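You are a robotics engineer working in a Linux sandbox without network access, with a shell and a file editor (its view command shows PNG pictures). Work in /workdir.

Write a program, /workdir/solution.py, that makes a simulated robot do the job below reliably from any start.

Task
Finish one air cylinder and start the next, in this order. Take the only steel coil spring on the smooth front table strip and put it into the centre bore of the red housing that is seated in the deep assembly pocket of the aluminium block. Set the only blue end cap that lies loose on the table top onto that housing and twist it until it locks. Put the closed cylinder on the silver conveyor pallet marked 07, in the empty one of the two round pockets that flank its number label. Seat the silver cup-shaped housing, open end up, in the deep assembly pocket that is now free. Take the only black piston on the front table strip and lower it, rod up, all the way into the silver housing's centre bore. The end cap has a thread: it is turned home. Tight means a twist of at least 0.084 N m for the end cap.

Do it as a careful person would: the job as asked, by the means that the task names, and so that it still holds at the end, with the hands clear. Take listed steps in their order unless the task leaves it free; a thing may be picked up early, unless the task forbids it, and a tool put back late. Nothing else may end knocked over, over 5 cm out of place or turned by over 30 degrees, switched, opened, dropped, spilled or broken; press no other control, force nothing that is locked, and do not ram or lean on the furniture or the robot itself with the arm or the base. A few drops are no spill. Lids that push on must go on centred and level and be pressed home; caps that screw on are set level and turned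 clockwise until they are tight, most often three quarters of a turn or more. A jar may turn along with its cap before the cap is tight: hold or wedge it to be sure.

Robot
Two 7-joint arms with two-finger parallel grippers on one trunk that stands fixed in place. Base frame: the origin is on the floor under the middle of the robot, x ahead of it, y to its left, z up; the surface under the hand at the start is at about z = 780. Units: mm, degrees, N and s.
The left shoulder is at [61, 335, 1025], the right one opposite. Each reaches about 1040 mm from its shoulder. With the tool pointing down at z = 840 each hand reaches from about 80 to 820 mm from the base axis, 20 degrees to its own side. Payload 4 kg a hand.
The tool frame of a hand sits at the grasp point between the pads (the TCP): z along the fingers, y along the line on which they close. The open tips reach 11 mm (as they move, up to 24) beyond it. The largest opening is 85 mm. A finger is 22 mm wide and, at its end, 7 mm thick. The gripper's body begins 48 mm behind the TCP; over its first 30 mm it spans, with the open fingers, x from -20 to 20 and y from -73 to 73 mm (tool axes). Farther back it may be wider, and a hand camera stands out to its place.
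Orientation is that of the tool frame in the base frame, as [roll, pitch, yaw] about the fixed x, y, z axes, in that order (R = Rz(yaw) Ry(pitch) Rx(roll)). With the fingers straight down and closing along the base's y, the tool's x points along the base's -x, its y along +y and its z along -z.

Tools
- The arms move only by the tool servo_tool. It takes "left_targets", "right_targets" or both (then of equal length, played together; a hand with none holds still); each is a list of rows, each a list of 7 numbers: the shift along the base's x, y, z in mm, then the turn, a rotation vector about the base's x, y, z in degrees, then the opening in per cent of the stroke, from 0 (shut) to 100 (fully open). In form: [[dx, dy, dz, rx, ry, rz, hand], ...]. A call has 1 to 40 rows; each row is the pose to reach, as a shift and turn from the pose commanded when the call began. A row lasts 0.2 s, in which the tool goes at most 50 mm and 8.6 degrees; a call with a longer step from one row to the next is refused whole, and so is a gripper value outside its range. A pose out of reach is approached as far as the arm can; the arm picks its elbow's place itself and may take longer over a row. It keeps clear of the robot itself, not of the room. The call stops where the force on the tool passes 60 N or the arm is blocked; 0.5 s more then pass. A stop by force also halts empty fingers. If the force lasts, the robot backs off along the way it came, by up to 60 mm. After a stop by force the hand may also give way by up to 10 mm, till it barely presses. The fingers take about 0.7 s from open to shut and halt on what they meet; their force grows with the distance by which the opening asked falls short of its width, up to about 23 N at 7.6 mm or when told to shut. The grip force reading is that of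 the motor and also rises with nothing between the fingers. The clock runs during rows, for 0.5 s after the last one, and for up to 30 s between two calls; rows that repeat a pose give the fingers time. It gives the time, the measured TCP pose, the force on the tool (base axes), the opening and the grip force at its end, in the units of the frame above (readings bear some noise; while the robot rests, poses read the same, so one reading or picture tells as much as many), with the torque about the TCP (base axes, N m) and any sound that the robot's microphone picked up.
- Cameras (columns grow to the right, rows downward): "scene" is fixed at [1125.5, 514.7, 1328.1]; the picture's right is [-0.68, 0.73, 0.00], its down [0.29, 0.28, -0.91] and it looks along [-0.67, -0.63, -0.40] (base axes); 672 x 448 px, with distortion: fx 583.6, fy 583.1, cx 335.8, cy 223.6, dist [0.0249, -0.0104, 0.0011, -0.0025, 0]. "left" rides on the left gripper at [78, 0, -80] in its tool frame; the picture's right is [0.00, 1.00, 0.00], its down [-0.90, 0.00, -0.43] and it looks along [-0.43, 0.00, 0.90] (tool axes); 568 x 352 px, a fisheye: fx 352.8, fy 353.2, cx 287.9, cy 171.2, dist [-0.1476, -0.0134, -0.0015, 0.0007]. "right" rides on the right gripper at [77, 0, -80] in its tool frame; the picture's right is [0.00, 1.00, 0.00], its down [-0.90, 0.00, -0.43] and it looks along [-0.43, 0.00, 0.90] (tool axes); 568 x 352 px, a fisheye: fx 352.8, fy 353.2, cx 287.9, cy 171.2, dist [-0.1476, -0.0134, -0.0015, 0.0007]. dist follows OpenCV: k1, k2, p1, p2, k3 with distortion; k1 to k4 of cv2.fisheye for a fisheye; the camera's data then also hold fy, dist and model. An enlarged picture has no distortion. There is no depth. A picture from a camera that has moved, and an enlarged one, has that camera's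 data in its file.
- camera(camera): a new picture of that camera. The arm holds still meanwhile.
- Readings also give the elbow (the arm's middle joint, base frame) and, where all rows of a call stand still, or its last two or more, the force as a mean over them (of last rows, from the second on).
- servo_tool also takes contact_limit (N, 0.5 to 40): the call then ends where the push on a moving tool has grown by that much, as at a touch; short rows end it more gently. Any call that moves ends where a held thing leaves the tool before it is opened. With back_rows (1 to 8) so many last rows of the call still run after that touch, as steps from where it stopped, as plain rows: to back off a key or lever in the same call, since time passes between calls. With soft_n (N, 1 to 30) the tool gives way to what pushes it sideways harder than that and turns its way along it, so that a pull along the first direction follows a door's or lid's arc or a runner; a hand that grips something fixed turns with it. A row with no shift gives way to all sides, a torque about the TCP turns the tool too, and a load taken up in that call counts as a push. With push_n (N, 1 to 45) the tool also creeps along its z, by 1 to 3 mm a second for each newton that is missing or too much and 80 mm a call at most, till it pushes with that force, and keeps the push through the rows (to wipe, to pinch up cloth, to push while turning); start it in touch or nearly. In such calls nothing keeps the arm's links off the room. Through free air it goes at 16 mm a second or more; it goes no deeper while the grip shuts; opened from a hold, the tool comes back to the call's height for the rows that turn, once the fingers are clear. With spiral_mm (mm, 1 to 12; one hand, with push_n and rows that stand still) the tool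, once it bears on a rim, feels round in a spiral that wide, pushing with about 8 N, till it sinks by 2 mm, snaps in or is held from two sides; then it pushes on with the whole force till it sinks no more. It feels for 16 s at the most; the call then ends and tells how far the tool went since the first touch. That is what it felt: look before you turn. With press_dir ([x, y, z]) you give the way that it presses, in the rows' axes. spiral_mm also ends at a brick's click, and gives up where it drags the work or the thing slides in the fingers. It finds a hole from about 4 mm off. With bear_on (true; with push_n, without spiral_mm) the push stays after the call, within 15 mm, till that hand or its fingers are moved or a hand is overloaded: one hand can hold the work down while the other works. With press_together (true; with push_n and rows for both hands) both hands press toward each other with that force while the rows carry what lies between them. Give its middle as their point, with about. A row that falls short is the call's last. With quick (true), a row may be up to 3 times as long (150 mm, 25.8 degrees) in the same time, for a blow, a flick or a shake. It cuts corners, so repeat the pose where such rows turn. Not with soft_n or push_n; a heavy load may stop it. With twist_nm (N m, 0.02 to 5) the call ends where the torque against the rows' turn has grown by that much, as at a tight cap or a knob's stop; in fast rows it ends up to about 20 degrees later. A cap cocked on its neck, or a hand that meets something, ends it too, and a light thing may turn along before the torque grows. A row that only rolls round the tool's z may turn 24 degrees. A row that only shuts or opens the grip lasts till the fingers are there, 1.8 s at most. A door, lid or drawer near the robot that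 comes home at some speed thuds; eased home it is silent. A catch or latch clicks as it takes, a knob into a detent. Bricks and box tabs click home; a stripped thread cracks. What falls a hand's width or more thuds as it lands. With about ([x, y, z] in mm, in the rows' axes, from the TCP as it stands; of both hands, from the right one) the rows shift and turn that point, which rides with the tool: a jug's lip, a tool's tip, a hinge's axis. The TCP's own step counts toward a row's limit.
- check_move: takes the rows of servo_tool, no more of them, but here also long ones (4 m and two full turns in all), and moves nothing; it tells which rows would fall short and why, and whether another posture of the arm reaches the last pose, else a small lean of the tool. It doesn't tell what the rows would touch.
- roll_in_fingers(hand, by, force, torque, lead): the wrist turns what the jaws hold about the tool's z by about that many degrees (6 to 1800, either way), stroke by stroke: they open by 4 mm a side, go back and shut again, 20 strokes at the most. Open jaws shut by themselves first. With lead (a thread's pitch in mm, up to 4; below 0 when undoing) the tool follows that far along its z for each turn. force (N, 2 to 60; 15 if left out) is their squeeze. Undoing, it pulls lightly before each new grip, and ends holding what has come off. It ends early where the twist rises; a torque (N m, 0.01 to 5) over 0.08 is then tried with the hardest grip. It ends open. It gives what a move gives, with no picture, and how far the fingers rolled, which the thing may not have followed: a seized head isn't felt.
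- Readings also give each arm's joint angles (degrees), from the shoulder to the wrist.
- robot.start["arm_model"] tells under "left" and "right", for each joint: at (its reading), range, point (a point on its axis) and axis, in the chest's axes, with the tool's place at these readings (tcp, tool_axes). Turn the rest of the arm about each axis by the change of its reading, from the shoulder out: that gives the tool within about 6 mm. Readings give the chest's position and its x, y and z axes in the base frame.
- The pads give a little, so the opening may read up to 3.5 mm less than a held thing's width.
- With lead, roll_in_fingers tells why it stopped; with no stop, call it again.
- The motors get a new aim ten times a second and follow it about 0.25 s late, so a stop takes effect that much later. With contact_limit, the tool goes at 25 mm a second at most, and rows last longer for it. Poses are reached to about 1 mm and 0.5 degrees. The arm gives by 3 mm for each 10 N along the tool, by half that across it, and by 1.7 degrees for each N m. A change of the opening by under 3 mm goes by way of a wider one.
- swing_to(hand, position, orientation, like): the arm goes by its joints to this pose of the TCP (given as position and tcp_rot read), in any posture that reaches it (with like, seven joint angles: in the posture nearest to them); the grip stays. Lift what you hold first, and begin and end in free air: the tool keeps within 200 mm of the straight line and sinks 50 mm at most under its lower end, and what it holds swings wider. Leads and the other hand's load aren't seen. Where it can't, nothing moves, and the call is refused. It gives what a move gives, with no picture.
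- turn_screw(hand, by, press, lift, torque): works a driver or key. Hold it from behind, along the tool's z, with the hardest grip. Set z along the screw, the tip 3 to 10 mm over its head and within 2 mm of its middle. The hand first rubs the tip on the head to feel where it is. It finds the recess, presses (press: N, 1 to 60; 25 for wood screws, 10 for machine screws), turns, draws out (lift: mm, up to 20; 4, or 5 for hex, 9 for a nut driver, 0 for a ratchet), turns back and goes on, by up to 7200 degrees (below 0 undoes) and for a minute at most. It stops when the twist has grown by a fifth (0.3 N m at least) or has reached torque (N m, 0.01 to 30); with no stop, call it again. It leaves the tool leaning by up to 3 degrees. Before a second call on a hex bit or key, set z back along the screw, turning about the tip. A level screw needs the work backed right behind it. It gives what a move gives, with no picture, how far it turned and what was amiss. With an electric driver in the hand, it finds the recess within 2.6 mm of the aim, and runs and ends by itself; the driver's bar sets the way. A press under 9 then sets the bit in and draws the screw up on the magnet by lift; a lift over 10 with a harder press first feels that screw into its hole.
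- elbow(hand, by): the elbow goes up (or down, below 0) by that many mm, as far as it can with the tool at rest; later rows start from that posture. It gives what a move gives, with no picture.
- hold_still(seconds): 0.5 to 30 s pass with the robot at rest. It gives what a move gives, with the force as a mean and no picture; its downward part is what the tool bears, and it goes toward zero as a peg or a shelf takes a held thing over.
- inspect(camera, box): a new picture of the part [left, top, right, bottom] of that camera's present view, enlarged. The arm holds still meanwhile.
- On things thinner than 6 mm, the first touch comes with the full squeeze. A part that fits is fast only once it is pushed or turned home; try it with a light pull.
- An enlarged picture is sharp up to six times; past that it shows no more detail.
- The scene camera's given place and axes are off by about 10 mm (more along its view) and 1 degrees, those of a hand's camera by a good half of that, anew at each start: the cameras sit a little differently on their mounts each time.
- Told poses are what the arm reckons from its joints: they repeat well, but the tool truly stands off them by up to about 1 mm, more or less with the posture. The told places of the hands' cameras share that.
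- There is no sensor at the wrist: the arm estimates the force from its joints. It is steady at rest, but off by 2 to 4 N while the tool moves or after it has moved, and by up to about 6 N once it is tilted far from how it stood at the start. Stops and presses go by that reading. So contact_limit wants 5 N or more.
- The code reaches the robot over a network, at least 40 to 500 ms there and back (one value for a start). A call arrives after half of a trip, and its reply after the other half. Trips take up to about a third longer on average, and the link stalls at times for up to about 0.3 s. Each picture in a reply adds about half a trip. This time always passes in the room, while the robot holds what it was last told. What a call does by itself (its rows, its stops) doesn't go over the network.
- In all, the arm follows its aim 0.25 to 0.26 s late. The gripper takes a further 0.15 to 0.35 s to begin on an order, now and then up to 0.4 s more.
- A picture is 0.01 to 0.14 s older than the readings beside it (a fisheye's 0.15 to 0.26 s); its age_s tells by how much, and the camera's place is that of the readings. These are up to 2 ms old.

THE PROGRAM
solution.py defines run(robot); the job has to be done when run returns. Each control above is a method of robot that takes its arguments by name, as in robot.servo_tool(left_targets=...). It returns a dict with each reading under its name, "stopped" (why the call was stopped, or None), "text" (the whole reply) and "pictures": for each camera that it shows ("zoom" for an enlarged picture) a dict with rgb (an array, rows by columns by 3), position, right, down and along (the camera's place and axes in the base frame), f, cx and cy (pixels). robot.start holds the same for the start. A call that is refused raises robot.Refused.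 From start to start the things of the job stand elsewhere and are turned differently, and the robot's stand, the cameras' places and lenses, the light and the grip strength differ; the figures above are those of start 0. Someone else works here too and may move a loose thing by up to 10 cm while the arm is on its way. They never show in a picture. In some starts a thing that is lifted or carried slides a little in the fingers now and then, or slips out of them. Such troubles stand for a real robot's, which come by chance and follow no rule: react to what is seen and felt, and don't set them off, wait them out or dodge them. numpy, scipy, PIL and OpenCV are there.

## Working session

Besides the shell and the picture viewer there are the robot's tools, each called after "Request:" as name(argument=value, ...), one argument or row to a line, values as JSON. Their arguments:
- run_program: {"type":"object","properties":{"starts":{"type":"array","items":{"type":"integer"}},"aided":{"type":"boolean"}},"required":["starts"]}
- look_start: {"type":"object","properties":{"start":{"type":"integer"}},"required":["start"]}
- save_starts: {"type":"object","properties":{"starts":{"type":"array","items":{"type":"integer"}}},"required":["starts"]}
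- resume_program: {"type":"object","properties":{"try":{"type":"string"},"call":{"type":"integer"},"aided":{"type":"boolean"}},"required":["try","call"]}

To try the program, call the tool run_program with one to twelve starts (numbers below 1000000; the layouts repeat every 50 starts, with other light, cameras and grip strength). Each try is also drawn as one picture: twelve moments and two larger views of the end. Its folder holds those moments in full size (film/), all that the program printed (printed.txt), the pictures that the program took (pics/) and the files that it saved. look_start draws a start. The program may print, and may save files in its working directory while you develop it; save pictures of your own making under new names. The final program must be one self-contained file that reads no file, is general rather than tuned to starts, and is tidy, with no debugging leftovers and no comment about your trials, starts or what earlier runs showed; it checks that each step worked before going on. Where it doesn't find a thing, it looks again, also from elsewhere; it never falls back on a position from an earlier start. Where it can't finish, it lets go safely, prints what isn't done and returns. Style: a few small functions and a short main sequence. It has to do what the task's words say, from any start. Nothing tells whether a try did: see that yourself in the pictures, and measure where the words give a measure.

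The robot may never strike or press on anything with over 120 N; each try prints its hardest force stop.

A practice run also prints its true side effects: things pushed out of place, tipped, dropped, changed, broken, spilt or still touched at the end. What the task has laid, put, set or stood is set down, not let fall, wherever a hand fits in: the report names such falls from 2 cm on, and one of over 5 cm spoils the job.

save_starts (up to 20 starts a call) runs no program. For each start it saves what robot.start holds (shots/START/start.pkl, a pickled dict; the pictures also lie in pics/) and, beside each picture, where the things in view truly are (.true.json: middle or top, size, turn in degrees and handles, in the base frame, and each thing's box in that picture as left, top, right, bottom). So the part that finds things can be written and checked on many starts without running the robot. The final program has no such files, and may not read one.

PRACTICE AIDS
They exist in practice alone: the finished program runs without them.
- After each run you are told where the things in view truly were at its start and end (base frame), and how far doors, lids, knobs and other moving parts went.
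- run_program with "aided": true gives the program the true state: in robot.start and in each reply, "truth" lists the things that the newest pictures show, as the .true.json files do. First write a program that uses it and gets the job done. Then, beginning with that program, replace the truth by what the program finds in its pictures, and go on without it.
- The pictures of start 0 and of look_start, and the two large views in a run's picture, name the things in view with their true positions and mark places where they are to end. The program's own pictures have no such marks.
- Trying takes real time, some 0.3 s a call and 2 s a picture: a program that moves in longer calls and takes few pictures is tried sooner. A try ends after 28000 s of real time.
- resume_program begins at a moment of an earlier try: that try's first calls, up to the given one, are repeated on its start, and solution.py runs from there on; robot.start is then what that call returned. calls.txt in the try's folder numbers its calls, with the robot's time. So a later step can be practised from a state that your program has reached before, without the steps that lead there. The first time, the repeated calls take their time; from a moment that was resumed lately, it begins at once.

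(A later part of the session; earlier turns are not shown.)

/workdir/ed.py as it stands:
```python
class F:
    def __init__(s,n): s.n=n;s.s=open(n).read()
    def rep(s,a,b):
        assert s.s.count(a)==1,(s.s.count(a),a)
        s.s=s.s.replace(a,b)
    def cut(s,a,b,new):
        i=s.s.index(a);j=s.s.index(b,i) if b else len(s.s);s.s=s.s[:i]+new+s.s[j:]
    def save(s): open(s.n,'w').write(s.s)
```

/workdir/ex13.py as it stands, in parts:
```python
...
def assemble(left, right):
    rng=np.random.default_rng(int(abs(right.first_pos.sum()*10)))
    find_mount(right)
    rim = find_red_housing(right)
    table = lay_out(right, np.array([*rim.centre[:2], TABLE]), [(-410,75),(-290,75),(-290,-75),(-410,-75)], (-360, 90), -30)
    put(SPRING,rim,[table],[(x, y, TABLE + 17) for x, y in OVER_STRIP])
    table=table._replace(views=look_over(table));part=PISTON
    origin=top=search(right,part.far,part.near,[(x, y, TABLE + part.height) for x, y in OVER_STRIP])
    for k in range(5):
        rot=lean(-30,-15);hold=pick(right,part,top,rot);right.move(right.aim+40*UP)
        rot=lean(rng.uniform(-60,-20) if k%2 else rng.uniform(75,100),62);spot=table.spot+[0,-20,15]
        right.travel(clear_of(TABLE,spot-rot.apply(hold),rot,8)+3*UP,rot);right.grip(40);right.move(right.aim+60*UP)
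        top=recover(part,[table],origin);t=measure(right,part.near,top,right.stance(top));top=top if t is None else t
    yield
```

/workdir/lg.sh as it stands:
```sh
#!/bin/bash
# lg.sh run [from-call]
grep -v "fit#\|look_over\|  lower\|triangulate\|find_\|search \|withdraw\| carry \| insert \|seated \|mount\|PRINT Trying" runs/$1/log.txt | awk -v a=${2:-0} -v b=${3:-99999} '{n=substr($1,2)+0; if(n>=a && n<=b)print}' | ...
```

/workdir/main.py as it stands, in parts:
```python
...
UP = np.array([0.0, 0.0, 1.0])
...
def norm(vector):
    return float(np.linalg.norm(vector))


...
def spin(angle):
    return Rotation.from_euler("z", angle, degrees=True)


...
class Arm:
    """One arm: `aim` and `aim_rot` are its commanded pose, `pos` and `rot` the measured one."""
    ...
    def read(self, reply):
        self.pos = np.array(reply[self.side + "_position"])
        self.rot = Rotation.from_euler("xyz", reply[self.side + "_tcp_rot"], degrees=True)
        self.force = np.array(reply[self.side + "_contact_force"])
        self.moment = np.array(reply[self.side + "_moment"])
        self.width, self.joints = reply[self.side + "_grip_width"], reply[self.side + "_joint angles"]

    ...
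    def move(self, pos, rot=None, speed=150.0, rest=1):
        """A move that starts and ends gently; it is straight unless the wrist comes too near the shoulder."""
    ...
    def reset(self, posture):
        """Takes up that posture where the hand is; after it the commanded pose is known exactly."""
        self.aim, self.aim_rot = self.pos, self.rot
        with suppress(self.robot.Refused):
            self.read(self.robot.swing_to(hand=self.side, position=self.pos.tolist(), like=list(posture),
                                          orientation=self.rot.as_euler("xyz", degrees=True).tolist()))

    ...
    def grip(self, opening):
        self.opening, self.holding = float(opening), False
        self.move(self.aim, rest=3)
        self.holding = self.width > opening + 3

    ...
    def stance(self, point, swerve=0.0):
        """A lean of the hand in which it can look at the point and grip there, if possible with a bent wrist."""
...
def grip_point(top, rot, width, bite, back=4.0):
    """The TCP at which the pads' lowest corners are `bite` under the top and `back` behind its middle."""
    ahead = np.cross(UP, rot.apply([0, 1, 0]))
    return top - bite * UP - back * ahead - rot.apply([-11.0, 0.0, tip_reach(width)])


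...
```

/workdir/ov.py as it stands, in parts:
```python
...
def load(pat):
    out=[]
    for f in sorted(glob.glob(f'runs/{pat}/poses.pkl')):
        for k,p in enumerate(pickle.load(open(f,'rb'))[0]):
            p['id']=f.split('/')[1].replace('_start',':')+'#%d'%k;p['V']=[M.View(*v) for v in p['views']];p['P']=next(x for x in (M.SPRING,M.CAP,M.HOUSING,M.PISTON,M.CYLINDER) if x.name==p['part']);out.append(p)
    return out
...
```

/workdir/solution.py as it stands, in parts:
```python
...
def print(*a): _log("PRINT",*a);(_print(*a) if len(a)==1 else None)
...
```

```bash
cd /workdir; for s in 0 2 3 7; do echo == $s; grep "PRINT twist" runs/041_start$s/log.txt; grep -c POSTURE runs/041_start$s/log.txt; done; ./lg.sh 041_start7; for d in runs/039* runs/032*; do echo $d; grep "PRINT twist" $d/log.txt | tail -1; done
```

```text
== 0
[202 t333] PRINT twist 31.8 [0.1] -0.04
[231 t365] PRINT twist 35 [0.1  0.21] -0.03
[260 t399] PRINT twist 35 [0.1  0.21 0.09] 0.01
[289 t432] PRINT twist 35 [0.1  0.21 0.09 0.11] 0.03
[318 t465] PRINT twist 35 [0.1  0.21 0.09 0.11 0.2 ] -0.01
2
== 2
[198 t321] PRINT twist 33.2 [-0.] 0.03
[227 t358] PRINT twist 35 [-0.    0.15] -0.01
[256 t394] PRINT twist 35 [-0.    0.15  0.13] -0.01
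[285 t430] PRINT twist 35 [-0.    0.15  0.13  0.18] 0.01
[314 t465] PRINT twist 35 [-0.    0.15  0.13  0.18  0.15] -0.01
2
== 3
[519 t1041] PRINT twist 33.5 [0.05] -0.03
[548 t1078] PRINT twist 35 [0.05 0.19] -0.02
[577 t1116] PRINT twist 35.0 [0.05 0.19 0.18] -0.01
[606 t1154] PRINT twist 35 [0.05 0.19 0.18 0.17] 0.02
[635 t1194] PRINT twist 35 [0.05 0.19 0.18 0.17 0.15] 0.03
3
== 7
[199 t310] PRINT twist 31.7 [-0.] 0.05
[228 t343] PRINT twist 33.7 [-0.    0.09] 0.07
[257 t375] PRINT twist 35 [-0.    0.09  0.08] 0.08
[286 t407] PRINT twist 34.9 [-0.    0.09  0.08  0.1 ] 0.05
[315 t440] PRINT twist 34.60000000000001 [-0.    0.09  0.08  0.1   0.06] 0.08
[344 t475] PRINT twist 34.10000000000001 [-0.    0.09  0.08  0.1   0.06  0.06] 0.06
[373 t508] PRINT twist 34.400000000000006 [-0.    0.09  0.08  0.1   0.06  0.06  0.1 ] 0.08
[401 t541] PRINT twist 35 [-0.    0.09  0.08  0.1   0.06  0.06  0.1   0.07] 0.1
2
[1 t5] POSTURE right [ 77. -10. 42. 76. 7. 111. 147.] [293.6, -234.8, 1245.6] [179.9, 0.1, -180.0]
[37 t73] POSTURE left [-80. 0. -72. 122. -64. 38. 93.] [500.2, 210.1, 1079.4] [-179.9, -50.0, -38.4]
[100 t156] pick spring right
[102 t159] reach_round [ 416.1 -119.3 812.6] [-180. -25. -9.] [ 415.5 -119.2 812. ]
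[103 t161] grip (7.0,) pos [ 415.5 -119.1 813. ] F [ 1.4 -1.1 0.6] w 14.8 ['coi 420,-120,789 y-90 t0']
[106 t172] slide spring [-0.4 -0.1 -0. ] tilt 0
[112 t179] grip (22.0,) pos [ 789.8 -203.1 861.3] F [ 1.1 -2.6 -0.4] w 22.1 ['coi 794,-201,822 y-68 t0', 'cyl 794,-202,819 y-40 t0', 'pis 794,-202,820 y-90 t0']
[153 t236] pick end cap right
[155 t240] reach_round [ 684.1 -269.2 806. ] [-180. -25. -14.] [ 683.9 -268.8 806.1]
[156 t242] grip (32.0,) pos [ 683.8 -268.8 806.1] F [ 1.7 -1. -0.4] w 39.1 ['end 688,-270,784 y-90 t0']
[158 t248] slide end cap [-0.3 0.3 0.5] tilt 0
[164 t271] !! ['the right tool went since the first touch: [-0.5, 0.0, -3.1]'] [790.8, -202.7, 854.6] 
[165 t273] grip (47.0,) pos [ 791.7 -202.9 854.1] F [ 0.7 -0.9 1.1] w 47.2 ['coi 794,-201,822 y-65 t0', 'cyl 795,-201,819 y-37 t0', 'end 795,-201,832 y-66 t0', 'pis 795,-
[169 t276] twist_cap right
[170 t278] grip (28.0,) pos [ 751.8 -210. 901.2] F [ 1.4 -1.5 0.8] w 28.3 []
[199 t310] PRINT twist 31.7 [-0.] 0.05
[226 t339] !! ['row 6 (right hand): the held thing left the tool] [797.8, -199.0, 866.7] 
[228 t343] PRINT twist 33.7 [-0. 0.09] 0.07
[255 t371] !! ['row 7 (right hand): the held thing left the tool] [798.5, -202.1, 862.8] 
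[257 t375] PRINT twist 35 [-0. 0.09 0.08] 0.08
[284 t403] !! ['row 7 (right hand): the held thing left the tool] [799.2, -200.6, 864.7] 
[286 t407] PRINT twist 34.9 [-0. 0.09 0.08 0.1 ] 0.05
[313 t436] !! ['row 6 (right hand): the held thing left the tool] [799.3, -201.9, 863.1] 
[315 t440] PRINT twist 34.60000000000001 [-0. 0.09 0.08 0.1 0.06] 0.08
[342 t471] !! ['row 7 (right hand): the held thing left the tool] [800.4, -201.6, 863.1] 
[344 t475] PRINT twist 34.10000000000001 [-0. 0.09 0.08 0.1 0.06 0.06] 0.06
[371 t504] !! ['row 7 (right hand): the held thing left the tool] [798.8, -200.0, 864.0] 
[373 t508] PRINT twist 34.400000000000006 [-0. 0.09 0.08 0.1 0.06 0.06 0.1 ] 0.08
[396 t534] !! ['row 1 (right hand): the held thing left the tool] [800.2, -201.2, 862.6] 
[401 t541] PRINT twist 35 [-0. 0.09 0.08 0.1 0.06 0.06 0.1 0.07] 0.1
[401 t541] PRINT Stopped: the end cap doesn't get tight. Not done: end cap on and tight; cylinder onto pallet 07; silver housing into the block; piston into the silver ho
[402 t542] grip (28.0,) pos [ 793. -202.5 869.2] F [ 2.9 -2.1 0.1] w 28.3 ['coi 794,-204,822 y56 t0', 'cyl 794,-203,819 y84 t0', 'end 794,-203,832 y-3 t0', 'pis 794,-203,
runs/039_start0
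runs/039_start2
[305 t452] PRINT twist 35 [0.08 0.16 0.16 0.13 0.15] 0.0
runs/039_start3
[372 t639] PRINT twist 35 [0.03 0.21 0.18 0.18 0.19] 0.01
runs/039_start4
[310 t422] PRINT twist 35 [-0.    0.11  0.22  0.21  0.16] 0.06
runs/039_start5
[424 t609] PRINT twist 33.6 [-0.02  0.13  0.17  0.17  0.15] 0.12
runs/039_start6
[307 t429] PRINT twist 32.8 [-0.02  0.14  0.16  0.15  0.18] -0.06
runs/032_start1
[262 t373] PRINT twist 33.6 [0.07 0.11 0.22 0.19] [-0.02  0.01 -0.02  0.02]
runs/032_start11
[262 t368] PRINT twist 34.9 [0.12 0.18 0.27 0.2 ] [0.03 0.03 0.05 0.08]
runs/032_start4
[360 t497] PRINT twist 35 [0.76 0.77 0.89 0.21] [ 0.64  0.65 -0.02 -0.02]
runs/032_start9
[261 t330] PRINT twist 35 [0.08 0.08 0.13 0.09] [-0.03 -0.06 -0.08 -0.02]
```

View /workdir/runs/041_start7/film.png

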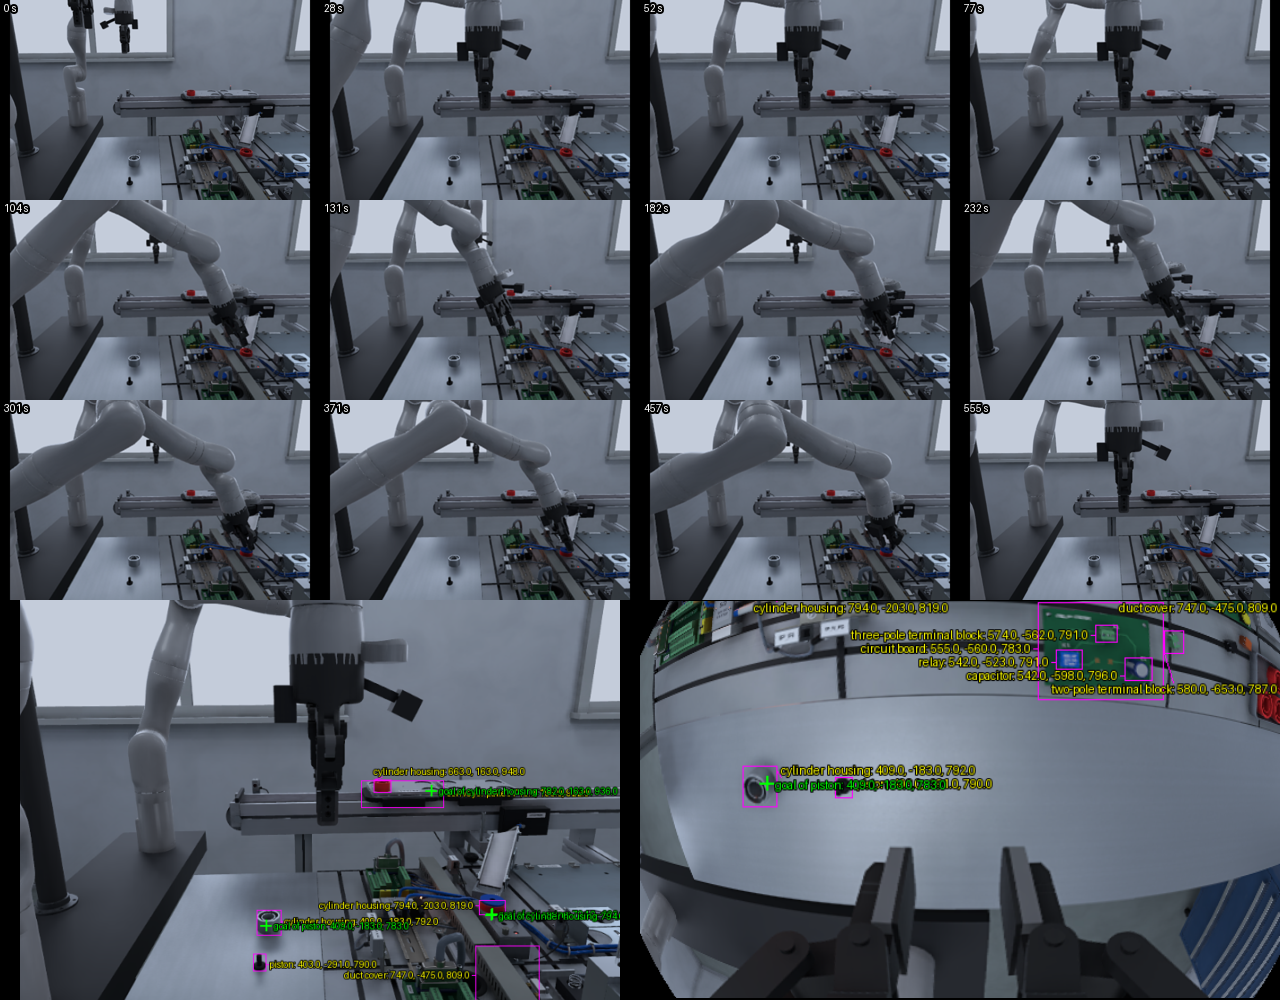

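```bash
cd /workdir; cat tw.py | head -40; ls -t ex*.py | head -20; grep -l "orbit" ex*.py; cat ex11.py | head -50; sed -n 165,175p runs/041_start7/calls.txt | cut -c1-200
```

```text
import pickle,numpy as np,sys
np.set_printoptions(suppress=True, linewidth=220,precision=2)
D=pickle.load(open(f'runs/{sys.argv[1]}/tw.pkl','rb'))
for tag in sys.argv[2]:
    S=np.array([s for t,s in D if t==tag]);T=S[...,8]+np.cross(S[...,:3],S[...,3:6])[...,2]/1000
    print(tag,'T',T.mean(0),'per stroke',T.mean(1),'all %.3f'%T.mean())
    if S[...,5].mean()>5:
        for n,i in (('Fx',3),('Fy',4),('Fz',5),('Mx',6),('rz',11)): print('   ',n,S[...,i].mean(0))
        print('    rel',((S[...,12]-S[...,13])%360)[:,[0,-1]].T,((S[...,12]-S[...,13])%360)[:,-6:].mean(1));print('    cap',((S[...,13]-S[:,:1,13]+180)%360-180).mean(0))
ex12.py
ex13.py
ex11.py
ex10.py
ex9.py
ex8.py
ex7.py
ex6.py
exc.py
ex5.py
ex4.py
ex3.py
ex2.py
ex1.py
ex6.py
ex9.py
exc.py
import pickle
def run(robot):
    np.set_printoptions(suppress=True, linewidth=200, legacy='1.25',precision=2)
    side='right'
    a=Arm(robot,side,25);top=np.array([793.9,-201.8,836.3])
    def near():
        r=robot.camera(camera=side);return tr(r)
    def tr(r): return [t['yaw'] for t in r['truth'] if 'centre' in t and 'tilt' in t and t['name'] in('end cap','cylinder housing') and norm((np.array(t['centre'])-a.pos)[:2])<30]
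    mid = a.stance(top)
    a.grip(28.0);near();D=[]
    def stroke(tag,start,step,give,n=16):
        rot=spin(start)*mid;touch = grip_point(top, rot, 28.0, 0.0, back=3.0)
        a.move(touch+6*UP,rot);a.move(touch-give*UP,speed=40.);S=[]
        for _ in range(n):
            t=spin(step);s=t.apply(a.aim-top)+top-a.aim
            r=robot.servo_tool(right_targets=[[*map(float,s),0,0,step,28/.85]]);a.read(r);a.aim=a.aim+s;a.aim_rot=t*a.aim_rot
            S.append([*(a.pos-top),*a.force,*a.moment,*(a.rot*a.aim_rot.inv()).as_rotvec(degrees=True),*tr(r)])
        S=np.array(S);D.append((tag,S))
        a.move(np.array([*a.aim[:2],touch[2]+6]),speed=60.)
    for k in range(6):
        stroke('A',24,-3,32);stroke('x',24,-8,32,5);stroke('B',24,-3,32);stroke('F',24,-3,-6);stroke('G',-24,3,-6);stroke('C',-28,8,32,7)
    pickle.dump(D,open('tw.pkl','wb'))
165 273.0 s servo_tool
166 274.3 s servo_tool
167 275.1 s swing_to
168 276.5 s servo_tool
169 276.6 s inspect
170 278.4 s servo_tool
171 280.8 s servo_tool
172 281.5 s servo_tool
173 282.3 s servo_tool
174 283.1 s servo_tool
175 283.9 s servo_tool
```

```bash
cd /workdir; cat > ex14.py <<'EOF'
import pickle
def run(robot):
    a=Arm(robot,'right',25)
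    def tr(r): return [t['yaw'] for t in r['truth'] if 'centre' in t and 'tilt' in t and t['name'] in('end cap','cylinder housing') and norm((np.array(t['centre'])-top)[:2])<30]
    r=robot.camera(camera='right')
    c=[t['centre'] for t in r['truth'] if t['name']=='end cap' and 825<t['centre'][2]<840][0];top=np.array([c[0],c[1],836.3])
    first = spin(30)*a.stance(top);touch = grip_point(top, first, 28.0, 0.0, back=3.0)
    a.grip(28.0);D=[]
    def rec(r): return [*(a.pos-top),*a.force,*a.moment,*(a.rot*a.aim_rot.inv()).as_rotvec(degrees=True),*tr(r)]
    def stroke(tag,give,step=-5,n=12):
        a.move(touch+8*UP,first);a.move(touch-give*UP,speed=30.);S=[rec(robot.hold_still(seconds=1.0))]
        for _ in range(n):
            t=spin(step);s=t.apply(a.aim-top)+top-a.aim
            r=robot.servo_tool(right_targets=[[*map(float,s),0,0,step,28/.85]]);a.read(r);a.aim=a.aim+s;a.aim_rot=t*a.aim_rot
            if r['stopped']: print(tag,r['stopped'][:80]);a.aim,a.aim_rot=a.pos,a.rot
            S.append(rec(r))
        D.append((tag,np.array(S)))
        a.move(a.pos+8*UP,speed=40.)
    for k in range(3):
        for tag,g in (('F',-4),('A',15),('B',35),('C',55)):
            try: stroke(tag,g)
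            except Mishap as e: print(tag,e)
    pickle.dump(D,open('tw.pkl','wb'))
EOF
cat main.py ex14.py > solution.py
```

```text
(no output)
```

Request:
resume_program(
  try="041_start7",
  call=169,
  aided=true,
)

```text
start 7: the program ran to its end; ended at 466 s after 158 calls; force stops 3, the hardest at 65 N; side effects: cap is still touched; picture: runs/042_start7/film.png
truly, at the start (base frame, mm): coil spring middle [420.0, -120.0, 788.0], turned -90.0 degrees; housing in block top [794.0, -202.0, 810.0], turned -90.0 degrees; cylinder housing middle [794.0, -202.0, 819.0], turned -40.0 degrees; rear right pocket of pallet seven top [782.0, 163.0, 936.0], turned -90.0 degrees; cylinder housing middle [409.0, -183.0, 792.0], turned -49.0 degrees; deep assembly pocket top [794.0, -202.0, 807.0], turned -90.0 degrees; piston middle [403.0, -291.0, 790.0], turned -66.0 degrees; housing silver top [409.0, -183.0, 783.0], turned -160.0 degrees; cylinder housing middle [663.0, 163.0, 948.0], turned -35.0 degrees; conveyor pallet middle [715.0, 196.0, 922.0], turned -90.0 degrees
truly, at the end (base frame, mm): coil spring middle [797.0, -202.0, 822.0], turned 63.0 degrees; housing in block top [795.0, -201.0, 810.0], turned 42.0 degrees; cylinder housing middle [795.0, -201.0, 819.0], turned 92.0 degrees; rear right pocket of pallet seven top [782.0, 163.0, 936.0], turned -90.0 degrees; cylinder housing middle [409.0, -183.0, 792.0], turned -49.0 degrees; deep assembly pocket top [794.0, -202.0, 807.0], turned -90.0 degrees; piston middle [403.0, -291.0, 790.0], turned -66.0 degrees; housing silver top [409.0, -183.0, 783.0], turned -160.0 degrees; end cap middle [795.0, -201.0, 832.0], turned 5.0 degrees; piston middle [795.0,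 -201.0, 820.0], turned 41.0 degrees; duct cover middle [747.0, -124.0, 809.0], turned -90.0 degrees; coil spring middle [834.0, -382.0, 806.0], turned -90.0 degrees; spring slide middle [834.0, -425.0, 796.0], slid to 0.0 (shut 0.0, open 80.0); coil spring middle [834.0, -462.0, 813.0], turned -90.0 degrees; plate clamp knob middle [903.0, 36.0, 793.0], turned to 0.0 degrees (shut 0.0, open 360.0); round inductor middle [998.0, -393.0, 828.0], turned -70.0 degrees
truly, parts that move: conveyor clamp knob turns from 0 (shut) to 360 (open) degrees: 0 at the start, 0 to 0 on the way, 0 at the end; plate clamp knob turns from 0 (shut) to 360 (open) degrees: 0 at the start, 0 to 0 on the way, 0 at the end; spring slide slides from 0 (shut) to 80 (open) mm: 0 at the start, 0 to 0 on the way, 0 at the end; outer left cupboard door turns from 0 (shut) to 100 (open) degrees: 0 at the start, 0 to 0 on the way, 0 at the end
C stopped in row 11 (right hand): the force on the tool passed its limit at 65 N (the readings are from after the stop)
C stopped in row 11 (right hand): the force on the tool passed its limit at 65 N (the readings are from after the stop)
C stopped in row 11 (right hand): the force on the tool passed its limit at 64 N (the readings are from after the stop)
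```

```bash
cd /workdir; cat > tw2.py <<'EOF'
import pickle,numpy as np,sys
np.set_printoptions(suppress=True, linewidth=220,precision=2)
D=pickle.load(open(f'runs/{sys.argv[1]}/tw.pkl','rb'))
for tag,S in D[int(sys.argv[2]):int(sys.argv[3])]:
    T=S[:,8]+np.cross(S[:,:3],S[:,3:6])[:,2]/1000
    print(tag,'T ',T,'%.3f'%T[1:].mean());print('  W ',S[:,11]/1.7,'%.3f'%(S[1:,11].mean()/1.7))
    if S[:,5].mean()>5:
        print('  F ',S[[0,4,8,-1],3:6].round().tolist(),'pos',S[[0,-1],:3].round(1).tolist(),'rot',S[[0,-1],9:11].round(1).tolist());print('  yaws',*[((S[:,i]-S[0,i]+180)%360-180).astype(int) for i in (12,13)])
EOF
python tw2.py 042_start7 0 9
```

```text
F T  [ 0.24  0.01 -0.07 -0.07 -0.01  0.09  0.19  0.11  0.06  0.11  0.14  0.01  0.05] 0.053
  W  [-0.22 -0.08 -0.11 -0.05 -0.09 -0.26 -0.03 -0.   -0.12 -0.   -0.09 -0.06 -0.06] -0.079
A T  [ 0.36  0.22  0.21  0.19  0.02  0.05  0.07  0.02 -0.08 -0.03  0.02 -0.07  0.03] 0.054
  W  [-0.19 -0.06  0.01 -0.11 -0.1  -0.14 -0.11 -0.3  -0.07 -0.12  0.01 -0.02 -0.05] -0.088
  F  [[-1.0, -3.0, 17.0], [-3.0, -2.0, 17.0], [1.0, -2.0, 15.0], [2.0, -2.0, 15.0]] pos [[-1.8, -1.6, 26.0], [0.5, 0.8, 25.7]] rot [[0.0, -0.6], [-0.5, -1.0]]
  yaws [ 0  0  1  1  1  1  1  2  2  1  0  0 -1] [  0  -4  -9 -14 -19 -25 -29 -32 -35 -40 -45 -50 -55]
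B T  [0.34 0.54 0.55 0.41 0.38 0.44 0.44 0.35 0.25 0.33 0.15 0.24 0.13] 0.351
  W  [-0.18  0.17  0.22  0.17  0.36  0.31  0.05  0.25  0.46  0.18  0.29  0.23  0.19] 0.241
  F  [[-11.0, -6.0, 39.0], [-10.0, -5.0, 37.0], [-6.0, -4.0, 35.0], [-3.0, -5.0, 33.0]] pos [[0.1, -1.7, 25.5], [3.7, -0.8, 25.3]] rot [[0.2, -1.1], [-0.3, -1.9]]
  yaws [  0  -1  -5 -10 -12 -14 -16 -18 -22 -28 -32 -37 -40] [  0  -5  -9 -14 -16 -18 -20 -22 -26 -31 -36 -41 -44]
F T  [0.2  0.16 0.24 0.28 0.11 0.05 0.02 0.2  0.12 0.01 0.06 0.12 0.08] 0.122
  W  [-0.14 -0.12 -0.05 -0.09  0.03 -0.12 -0.21 -0.1  -0.04 -0.23 -0.14 -0.17 -0.2 ] -0.119
A T  [ 0.29  0.21  0.21  0.31  0.32  0.33  0.16 -0.03 -0.07  0.07  0.17  0.23  0.15] 0.170
  W  [-0.08 -0.02 -0.02 -0.13 -0.07  0.05  0.01  0.15 -0.03  0.07 -0.09 -0.13 -0.09] -0.024
  F  [[-3.0, -4.0, 21.0], [-1.0, -3.0, 19.0], [-3.0, -3.0, 20.0], [-0.0, -4.0, 19.0]] pos [[0.3, -0.6, 25.7], [1.0, 0.0, 25.9]] rot [[0.3, -0.7], [-0.4, -1.1]]
  yaws [  0  -5  -9 -15 -19 -24 -29 -33 -38 -42 -47 -51 -56] [  0  -4  -9 -14 -19 -24 -28 -33 -38 -42 -47 -51 -55]
B T  [0.26 0.25 0.28 0.24 0.36 0.23 0.21 0.19 0.23 0.17 0.14 0.16 0.07] 0.210
  W  [0.04 0.01 0.25 0.21 0.19 0.25 0.05 0.12 0.18 0.13 0.24 0.03 0.08] 0.145
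  F  [[-14.0, -6.0, 40.0], [-13.0, -6.0, 38.0], [-4.0, -2.0, 36.0], [3.0, -4.0, 33.0]] pos [[-1.2, -2.2, 25.2], [5.5, -0.8, 25.4]] rot [[0.5, -0.9], [-0.4, -2.2]]
  yaws [  0  -5 -10 -14 -18 -20 -21 -23 -25 -27 -28 -30 -32] [  0  -5 -10 -14 -18 -20 -21 -23 -25 -27 -28 -30 -32]
F T  [0.14 0.08 0.23 0.19 0.14 0.11 0.02 0.07 0.14 0.2  0.1  0.02 0.09] 0.115
  W  [-0.03 -0.12 -0.1   0.02  0.07  0.06 -0.    0.17  0.06 -0.04 -0.11 -0.02  0.12] 0.010
A T  [ 0.26  0.14 -0.04  0.15  0.12  0.07 -0.09  0.    0.08  0.05 -0.    0.06 -0.03] 0.041
  W  [ 0.05 -0.01  0.12  0.07  0.23  0.17  0.15  0.28  0.16  0.02  0.08  0.13  0.3 ] 0.142
  F  [[-3.0, -3.0, 18.0], [-3.0, -2.0, 17.0], [-1.0, -1.0, 15.0], [2.0, -1.0, 16.0]] pos [[-1.2, -1.9, 25.7], [0.2, 1.6, 25.7]] rot [[0.0, -0.6], [0.2, -1.0]]
  yaws [  0  -6 -11 -16 -20 -25 -30 -34 -39 -44 -49 -54 -59] [  0  -5 -11 -16 -20 -25 -30 -34 -39 -44 -49 -54 -58]
B T  [ 0.11  0.28  0.14  0.09  0.25  0.11  0.3   0.17  0.03  0.12 -0.24 -0.19 -0.15] 0.075
  W  [ 0.06  0.22  0.34  0.11  0.2   0.33  0.37  0.11  0.11  0.31 -0.11  0.12  0.09] 0.184
  F  [[-12.0, -4.0, 38.0], [-11.0, -6.0, 36.0], [-6.0, -3.0, 34.0], [2.0, -2.0, 34.0]] pos [[-0.8, -1.5, 25.3], [5.6, 0.1, 25.3]] rot [[0.3, -1.2], [-0.7, -1.9]]
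  yaws [  0  -3  -8 -12 -16 -19 -22 -24 -26 -29 -31 -32 -35] [  0  -4  -8 -13 -17 -20 -23 -25 -27 -30 -31 -33 -36]
```

```bash
cd /workdir; python - <<'EOF'
from ed import F
f=F('ex14.py')
f.rep("def stroke(tag,give,step=-5,n=12):","def stroke(tag,give,comp=0.0,step=-5,n=12):")
f.rep("a.move(touch-give*UP,speed=30.)","off=np.array([-comp*give,0,0]);a.move(touch-give*UP+off,speed=30.)")
f.rep("s=t.apply(a.aim-top)+top-a.aim","s=t.apply(a.aim-top-off)+top+off-a.aim")
f.rep("range(3):","range(5):")
f.rep("for tag,g in (('F',-4),('A',15),('B',35),('C',55)):","for tag,g,c in (('F',-6,0),('B',35,0),('C',44,0),('D',44,0.15)):")
f.rep("stroke(tag,g)","stroke(tag,g,c)")
f.save()
EOF
cat main.py ex14.py > solution.py
cat > tw3.py <<'EOF'
import pickle,numpy as np,sys
np.set_printoptions(suppress=True, linewidth=220,precision=2)
D=pickle.load(open(f'runs/{sys.argv[1]}/tw.pkl','rb'))
for tag in dict(D):
    S=np.array([s for t,s in D if t==tag]);T=S[...,8]+np.cross(S[...,:3],S[...,3:6])[...,2]/1000;W=S[...,11]/1.7
    print(tag,'T',T[:,1:].mean(1),'%.2f'%T[:,1:].mean(),'W',W[:,1:].mean(1),'%.2f'%W[:,1:].mean(),'rest %.2f %.2f'%(T[:,0].mean(),W[:,0].mean()))
    if tag!='F':
        print('   F',S[:,[0,4,8,12],3:6].mean(0).round().tolist(),'pos',S[:,[0,12],:2].mean(0).round(1).tolist(),'cap',((S[:,-1,13]-S[:,0,13]+180)%360-180),'rel',((S[...,12]-S[...,13])%360)[:,-8:].mean(1))
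EOF
```

```text
(no output)
```

Request:
resume_program(
  try="041_start7",
  call=169,
  aided=true,
)

```text
start 7: the program ran to its end; ended at 512 s after 183 calls; force stops 0; side effects: cap is still touched; picture: runs/043_start7/film.png
truly, at the start (base frame, mm): coil spring middle [420.0, -120.0, 788.0], turned -90.0 degrees; housing in block top [794.0, -202.0, 810.0], turned -90.0 degrees; cylinder housing middle [794.0, -202.0, 819.0], turned -40.0 degrees; rear right pocket of pallet seven top [782.0, 163.0, 936.0], turned -90.0 degrees; cylinder housing middle [409.0, -183.0, 792.0], turned -49.0 degrees; deep assembly pocket top [794.0, -202.0, 807.0], turned -90.0 degrees; piston middle [403.0, -291.0, 790.0], turned -66.0 degrees; housing silver top [409.0, -183.0, 783.0], turned -160.0 degrees; cylinder housing middle [663.0, 163.0, 948.0], turned -35.0 degrees; conveyor pallet middle [715.0, 196.0, 922.0], turned -90.0 degrees
truly, at the end (base frame, mm): housing in block top [795.0, -202.0, 810.0], turned 154.0 degrees; cylinder housing middle [795.0, -202.0, 819.0], turned -156.0 degrees; rear right pocket of pallet seven top [782.0, 163.0, 936.0], turned -90.0 degrees; cylinder housing middle [409.0, -183.0, 792.0], turned -49.0 degrees; deep assembly pocket top [794.0, -202.0, 807.0], turned -90.0 degrees; piston middle [403.0, -291.0, 790.0], turned -66.0 degrees; housing silver top [409.0, -183.0, 783.0], turned -160.0 degrees; end cap middle [795.0, -202.0, 832.0], turned 118.0 degrees; piston middle [796.0, -203.0, 820.0], turned 157.0 degrees; duct cover middle [747.0, -124.0, 809.0], turned -90.0 degrees; coil spring middle [834.0, -382.0, 806.0], turned -90.0 degrees; spring slide middle [834.0, -425.0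, 796.0], slid to 0.0 (shut 0.0, open 80.0); coil spring middle [834.0, -462.0, 813.0], turned -90.0 degrees; duct cover middle [747.0, -475.0, 809.0], turned -90.0 degrees; round inductor middle [998.0, -393.0, 828.0], turned -70.0 degrees; conveyor clamp knob middle [866.0, 88.0, 792.0], turned to 0.0 degrees (shut 0.0, open 360.0)
truly, parts that move: spring slide slides from 0 (shut) to 80 (open) mm: 0 at the start, 0 to 0 on the way, 0 at the end; conveyor clamp knob turns from 0 (shut) to 360 (open) degrees: 0 at the start, 0 to 0 on the way, 0 at the end
C stopped in row 10 (right hand): the arm was blocked
D stopped in row 10 (right hand): the arm was blocked
B stopped in row 1 (right hand): the arm was blocked; the commanded pose is now th
B stopped in row 1 (right hand): the held thing left the tool; the commanded pose 
C stopped in row 10 (right hand): the arm was blocked
D stopped in row 10 (right hand): the arm was blocked
B stopped in row 1 (right hand): the arm was blocked; the commanded pose is now th
B stopped in row 1 (right hand): the held thing left the tool; the commanded pose 
C stopped in row 10 (right hand): the arm was blocked
D stopped in row 10 (right hand): the arm was blocked
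B stopped in row 1 (right hand): the arm was blocked; the commanded pose is now th
B stopped in row 1 (right hand): the held thing left the tool; the commanded pose 
C stopped in row 10 (right hand): the arm was blocked
D stopped in row 10 (right hand): the arm was blocked
B stopped in row 1 (right hand): the arm was blocked; the commanded pose is now th
B stopped in row 1 (right hand): the held thing left the tool; the commanded pose 
C stopped in row 10 (right hand): the arm was blocked
D stopped in row 10 (right hand): the arm was blocked
```

```bash
cd /workdir; python tw3.py 043_start7; grep -n "push_n" ex*.py main_v1.py | cut -c1-220 | head -20
```

```text
F T [0.09 0.1  0.12 0.02 0.14] 0.09 W [-0.12 -0.16 -0.02 -0.04 -0.03] -0.07 rest 0.20 -0.07
B T [0.07 0.18 0.19 0.21 0.23] 0.18 W [-0.15  0.06  0.13  0.15  0.12] 0.06 rest 0.22 -0.14
   F [[-14.0, -6.0, 42.0], [-12.0, -5.0, 40.0], [-6.0, -4.0, 31.0], [1.0, -1.0, 10.0]] pos [[-0.3, -1.9], [5.4, -0.2]] cap [-55. -23. -22. -28. -33.] rel [75.12 87.   86.75 87.   87.  ]
ex10.py:10:    r=robot.servo_tool(**{side+'_targets':[[0,0,0,0,0,0,32/85*100]]*3},push_n=8,spiral_mm=4,press_dir=[0,0,-1]);a.read(r)
exc.py:19:    if st or 'push_n' in kw: R.aim,R.aim_rot=R.pos,R.rot
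```

```bash
cd /workdir; grep "fit#" runs/041_start7/log.txt | tail -3; cat > ex15.py <<'EOF'
import pickle
def run(robot):
    a=Arm(robot,'right',25)
    def tr(r): return [t['yaw'] for t in r['truth'] if 'centre' in t and 'tilt' in t and t['name'] in('end cap','cylinder housing') and norm((np.array(t['centre'])-top0)[:2])<30]
    r=robot.camera(camera='right')
    c=[t['centre'] for t in r['truth'] if t['name']=='end cap' and 825<t['centre'][2]<840][0];top0=np.array([c[0],c[1],836.3])
    first = spin(30)*a.stance(top0)
    a.grip(28.0);D=[]
    def stroke(tag,give,comp=0.0,dy=0.0,push=None,step=-5,n=12):
        top=top0+[0,dy,0];touch = grip_point(top, first, 28.0, 0.0, back=3.0)
        def rec(r): return [*(a.pos-top),*a.force,*a.moment,*(a.rot*a.aim_rot.inv()).as_rotvec(degrees=True),*tr(r)]
        a.move(touch+8*UP,first);off=np.array([-comp*give,0,0]);a.move(touch-give*UP+off,speed=30.);S=[rec(robot.hold_still(seconds=1.0))]
        kw=dict(push_n=push,press_dir=[0,0,-1]) if push else {}
        for _ in range(n):
            t=spin(step);s=t.apply(a.aim-top-off)+top+off-a.aim
            r=robot.servo_tool(right_targets=[[*map(float,s),0,0,step,28/.85]],**kw);a.read(r);a.aim=a.aim+s;a.aim_rot=t*a.aim_rot
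            if r['stopped']: print(tag,r['stopped'][20:60]);a.aim,a.aim_rot=a.pos,a.rot
            S.append(rec(r))
        if push: a.aim,a.aim_rot=a.pos,a.rot
        D.append((tag,np.array(S)))
        a.move(a.pos+(45 if push else 8)*UP,speed=40.)
        if push: a.reset(a.joints)
    for k in range(4):
        for tag,*g in (('F',-8),('B',33),('D',33,0.17),('Y',33,0,1.5),('Z',33,0,-1.5)):
            try: stroke(tag,*g)
            except Mishap as e: print(tag,e)
    try: stroke('P',0,0,0,42)
    except Exception as e: print(e)
    pickle.dump(D,open('tw.pkl','wb'))
EOF
cat main.py ex15.py > solution.py
```

```text
[153 t236]   fit#18 search/measure BLUE_DISC pic 153 [ 687.5 -270.   788. ] d [-0.2 -0.2  0. ] q 0.91
[160 t249]   fit#19 measure_seat/measure RED_RIM pic 160 [ 794.7 -201.9  832.6] d [ 0.2 -0.   0.1] q 0.84
[169 t276]   fit#20 seated/measure BLUE_DISC pic 169 [ 794.9 -200.8  836.6] d [ 0.1  1.1 -0.3] q 0.93
```

Request:
resume_program(
  try="041_start7",
  call=169,
  aided=true,
)

```text
start 7: the program ran to its end; ended at 683 s after 353 calls; force stops 0; side effects: none; picture: runs/044_start7/film.png
truly, at the start (base frame, mm): coil spring middle [420.0, -120.0, 788.0], turned -90.0 degrees; housing in block top [794.0, -202.0, 810.0], turned -90.0 degrees; cylinder housing middle [794.0, -202.0, 819.0], turned -40.0 degrees; rear right pocket of pallet seven top [782.0, 163.0, 936.0], turned -90.0 degrees; cylinder housing middle [409.0, -183.0, 792.0], turned -49.0 degrees; deep assembly pocket top [794.0, -202.0, 807.0], turned -90.0 degrees; piston middle [403.0, -291.0, 790.0], turned -66.0 degrees; housing silver top [409.0, -183.0, 783.0], turned -160.0 degrees; cylinder housing middle [663.0, 163.0, 948.0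], turned -35.0 degrees; conveyor pallet middle [715.0, 196.0, 922.0], turned -90.0 degrees
truly, at the end (base frame, mm): housing in block top [794.0, -202.0, 810.0], turned 15.0 degrees; cylinder housing middle [794.0, -202.0, 819.0], turned 65.0 degrees; rear right pocket of pallet seven top [782.0, 163.0, 936.0], turned -90.0 degrees; cylinder housing middle [409.0, -183.0, 792.0], turned -49.0 degrees; deep assembly pocket top [794.0, -202.0, 807.0], turned -90.0 degrees; piston middle [403.0, -291.0, 790.0], turned -66.0 degrees; housing silver top [409.0, -183.0, 783.0], turned -160.0 degrees; end cap middle [794.0, -202.0, 832.0], turned -22.0 degrees; piston middle [794.0, -202.0, 820.0], turned 16.0 degrees; duct cover middle [747.0, -124.0, 809.0], turned -90.0 degrees; coil spring middle [834.0, -382.0, 806.0], turned -90.0 degrees; spring slide middle [834.0, -425.0, 796.0], slid to 0.0 (shut 0.0, open 80.0); round inductor middle [998.0, -393.0, 828.0], turned -70.0 degrees; duct cover middle [747.0, -475.0, 809.0], turned -90.0 degrees; conveyor clamp knob middle [866.0, 88.0, 792.0], turned to 0.0 degrees (shut 0.0, open 360.0); end cap middle [998.0, -463.0, 873.0], turned 90.0 degrees
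truly, parts that move: spring slide slides from 0 (shut) to 80 (open) mm: 0 at the start, 0 to 0 on the way, 0 at the end; conveyor clamp knob turns from 0 (shut) to 360 (open) degrees: 0 at the start, 0 to 0 on the way, 0 at the end
Y ght hand): the held thing left the tool;
Y ght hand): the held thing left the tool;
P ght hand): the arm was blocked; the comm
P ght hand): the held thing left the tool;
```

```bash
cd /workdir; python tw3.py 044_start7
```

```text
F T [0.08 0.13 0.18 0.05] 0.11 W [-0.06  0.03  0.03  0.06] 0.02 rest 0.20 -0.05
B T [0.1  0.14 0.21 0.26] 0.18 W [-0.11  0.11  0.09  0.29] 0.09 rest 0.31 0.07
   F [[-13.0, -6.0, 37.0], [-7.0, -5.0, 33.0], [-2.0, -4.0, 31.0], [2.0, -5.0, 31.0]] pos [[-1.0, -1.8], [5.5, -1.4]] cap [-54. -31. -15. -24.] rel [76.75 86.88 86.62 87.  ]
D T [0.27 0.13 0.3  0.16] 0.21 W [0.12 0.21 0.22 0.3 ] 0.21 rest 0.32 -0.10
   F [[-5.0, -4.0, 34.0], [-3.0, -3.0, 32.0], [-3.0, -2.0, 33.0], [-0.0, -3.0, 32.0]] pos [[-2.9, -1.2], [-1.1, 1.4]] cap [-58. -59. -58. -52.] rel [86.88 87.   87.   86.75]
Y T [0.08 0.24 0.21 0.26] 0.19 W [0.05 0.2  0.24 0.29] 0.19 rest 0.19 -0.11
   F [[-13.0, -5.0, 36.0], [-8.0, -5.0, 28.0], [-5.0, -3.0, 26.0], [2.0, -2.0, 17.0]] pos [[-0.7, -1.9], [5.2, -0.5]] cap [-53. -42. -28. -31.] rel [86.88 86.88 86.88 86.88]
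Z T [0.2  0.22 0.19 0.21] 0.21 W [0.24 0.26 0.2  0.22] 0.23 rest 0.22 0.01
   F [[-13.0, -6.0, 38.0], [-12.0, -6.0, 37.0], [-8.0, -5.0, 34.0], [-2.0, -5.0, 34.0]] pos [[-0.8, -2.7], [4.8, -1.4]] cap [-41. -34. -28. -25.] rel [87.   86.88 87.   87.  ]
P T [0.21] 0.21 W [0.1] 0.10 rest 0.31 -0.11
   F [[2.0, -1.0, 2.0], [-5.0, -5.0, 27.0], [-7.0, -3.0, 38.0], [3.0, -3.0, 12.0]] pos [[-2.3, -1.8], [5.0, -0.6]] cap [-31.] rel [86.5]
```

```bash
cd /workdir; ls runs/*/tw.pkl; for r in $(ls runs/*/tw.pkl | grep -v "04[234]" | cut -d/ -f2); do echo $r; python - <<EOF
import pickle,numpy as np
np.set_printoptions(suppress=True, linewidth=220,precision=2)
D=pickle.load(open('runs/$r/tw.pkl','rb'))
try:
  for tag in dict(D):
    S=np.array([s for t,s in D if t==tag]);T=S[...,8]+np.cross(S[...,:3],S[...,3:6])[...,2]/1000;W=S[...,11]/1.7
    print(' ',tag,'T',T[:,1:].mean(1),'%.2f'%T[:,1:].mean(),'W',W[:,1:].mean(1),'%.2f'%W[:,1:].mean(),'Fz %.0f'%S[...,5].mean(),'rel',((S[...,12]-S[...,13])%360)[:,-4:].mean(1))
except Exception as e: print(e)
EOF
done
```

```text
runs/027_start7/tw.pkl
runs/042_start7/tw.pkl
runs/043_start7/tw.pkl
runs/044_start7/tw.pkl
027_start7
  A T [0.14 0.03 0.13 0.26 0.12 0.15] 0.14 W [-0.04  0.02 -0.   -0.06  0.   -0.02] -0.02 Fz 34 rel [90.   94.25 96.75 97.5  96.   93.5 ]
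  x T [0.11 0.28 0.26 0.08 0.15 0.22] 0.18 W [0.14 0.07 0.17 0.28 0.21 0.19] 0.18 Fz 32 rel [106.   105.75 106.   106.   106.   106.  ]
  B T [0.2  0.18 0.18 0.28 0.26 0.23] 0.22 W [0.28 0.13 0.12 0.23 0.25 0.28] 0.21 Fz 33 rel [106. 106. 106. 106. 106. 106.]
  F T [ 0.06  0.18 -0.02  0.15  0.03 -0.03] 0.06 W [ 0.14  0.05  0.02 -0.    0.06  0.03] 0.05 Fz 1 rel [106. 106. 106. 106. 106. 106.]
  G T [0.12 0.11 0.11 0.09 0.07 0.06] 0.10 W [ 0.06  0.   -0.02 -0.07 -0.02 -0.01] -0.01 Fz 1 rel [106. 106. 106. 106. 106. 106.]
  C T [0.11 0.05 0.1  0.19 0.11 0.12] 0.11 W [-0.02 -0.12 -0.08 -0.12 -0.04 -0.07] -0.08 Fz 35 rel [63.   63.75 63.25 64.25 64.   63.  ]
```

```bash
cd /workdir; cat > ex16.py <<'EOF'
import pickle
def run(robot):
    a=Arm(robot,'right',25)
    def tr(r): return [t['yaw'] for t in r['truth'] if 'centre' in t and 'tilt' in t and t['name'] in('end cap','cylinder housing') and norm((np.array(t['centre'])-top0)[:2])<30]
    r=robot.camera(camera='right')
    c=[t['centre'] for t in r['truth'] if t['name']=='end cap' and 825<t['centre'][2]<840][0];top0=np.array([c[0],c[1],836.3])
    print([t for t in r['truth'] if t['name']=='end cap' and 825<t['centre'][2]<840])
    first = spin(30)*a.stance(top0)
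    a.grip(28.0);D=[]
    def stroke(tag,give,comp=0.17,dz=0.0,step=-5,n=12):
        top=top0+[0,0,dz];touch = grip_point(top, first, a.opening, 0.0, back=3.0)
        def rec(r): return [*(a.pos-top),*a.force,*a.moment,*(a.rot*a.aim_rot.inv()).as_rotvec(degrees=True),*tr(r)]
        a.move(touch+8*UP,first);off=np.array([-comp*max(give,0),0,0]);a.move(touch-give*UP+off,speed=30.);S=[rec(robot.hold_still(seconds=1.0))]
        for _ in range(n):
            t=spin(step);s=t.apply(a.aim-top-off)+top+off-a.aim
            r=robot.servo_tool(right_targets=[[*map(float,s),0,0,step,a.opening/.85]]);a.read(r);a.aim=a.aim+s;a.aim_rot=t*a.aim_rot
            if r['stopped']: print(tag,r['stopped'][20:60]);a.aim,a.aim_rot=a.pos,a.rot
            x=[l for l in r['text'].split('\n') if l and not l.startswith(('left_','right_','chest','time'))]
            if any(w in r['text'] for w in ('sound','click','crack','hear')): print(tag,x)
            S.append(rec(r))
        D.append((tag,np.array(S)))
        a.move(a.pos+8*UP,speed=40.)
    for g in (-8,4,7,11,16,22,28,34):
        for k in range(3 if g in(4,-8) else 2):
            try: stroke('F' if g<0 else 'g%d'%g,g)
            except Mishap as e: print(g,e)
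    for g in (5,10,16,22,28,34):
        stroke('u%d'%g,g,step=1.5)
    pickle.dump(D,open('tw.pkl','wb'))
    a.grip(52.0)
    for k in range(3):
        for g in (-8,16,33):
            try: stroke('blk%d'%g,g,dz=-16.3,step=-3)
            except Mishap as e: print(g,e)
    pickle.dump(D,open('tw.pkl','wb'))
EOF
cat main.py ex16.py > solution.py
```

```text
(no output)
```

Request:
resume_program(
  try="041_start7",
  call=169,
  aided=true,
)

```text
start 7: the program ran to its end; ended at 851 s after 539 calls; force stops 0; side effects: none; picture: runs/045_start7/film.png
truly, at the start (base frame, mm): coil spring middle [420.0, -120.0, 788.0], turned -90.0 degrees; housing in block top [794.0, -202.0, 810.0], turned -90.0 degrees; cylinder housing middle [794.0, -202.0, 819.0], turned -40.0 degrees; rear right pocket of pallet seven top [782.0, 163.0, 936.0], turned -90.0 degrees; cylinder housing middle [409.0, -183.0, 792.0], turned -49.0 degrees; deep assembly pocket top [794.0, -202.0, 807.0], turned -90.0 degrees; piston middle [403.0, -291.0, 790.0], turned -66.0 degrees; housing silver top [409.0, -183.0, 783.0], turned -160.0 degrees; cylinder housing middle [663.0, 163.0, 948.0], turned -35.0 degrees; conveyor pallet middle [715.0, 196.0, 922.0], turned -90.0 degrees
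truly, at the end (base frame, mm): coil spring middle [796.0, -202.0, 822.0], turned -133.0 degrees; housing in block top [795.0, -203.0, 810.0], turned -154.0 degrees; cylinder housing middle [795.0, -203.0, 819.0], turned -104.0 degrees; cylinder housing middle [409.0, -183.0, 792.0], turned -49.0 degrees; deep assembly pocket top [794.0, -202.0, 807.0], turned -90.0 degrees; piston middle [403.0, -291.0, 790.0], turned -66.0 degrees; housing silver top [409.0, -183.0, 783.0], turned -160.0 degrees; end cap middle [796.0, -203.0, 832.0], turned -115.0 degrees; piston middle [796.0, -203.0, 820.0], turned -154.0 degrees; duct cover middle [747.0, -124.0, 809.0], turned -90.0 degrees; coil spring middle [834.0, -382.0, 806.0], turned -90.0 degrees; spring slide middle [834.0, -425.0, 796.0], slid to 0.0 (shut 0.0, open 80.0); coil spring middle [834.0, -462.0, 813.0], turned -90.0 degrees; round inductor middle [998.0, -393.0, 828.0], turned -70.0 degrees; duct cover middle [747.0, -475.0, 809.0], turned -90.0 degrees; conveyor clamp knob middle [866.0, 88.0, 792.0], turned to 0.0 degrees (shut 0.0, open 360.0)
truly, parts that move: spring slide slides from 0 (shut) to 80 (open) mm: 0 at the start, 0 to 0 on the way, 0 at the end; conveyor clamp knob turns from 0 (shut) to 360 (open) degrees: 0 at the start, 0 to 0 on the way, 0 at the end
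[{'name': 'end cap', 'centre': [795.0, -201.0, 832.0], 'size': [40.0, 40.0, 8.0], 'yaw': -66.0, 'tilt': 0, 'foot_top_z': [828.0, 836.0]}]
blk16 ght hand): the held thing left the tool;
blk33 ght hand): the arm was blocked (hand on 
blk33 ght hand): the held thing left the tool;
blk16 ght hand): the held thing left the tool;
blk33 ght hand): the arm was blocked (hand on 
blk33 ght hand): the held thing left the tool;
blk16 ght hand): the held thing left the tool;
blk33 ght hand): the arm was blocked (hand on 
blk33 ght hand): the held thing left the tool;
```

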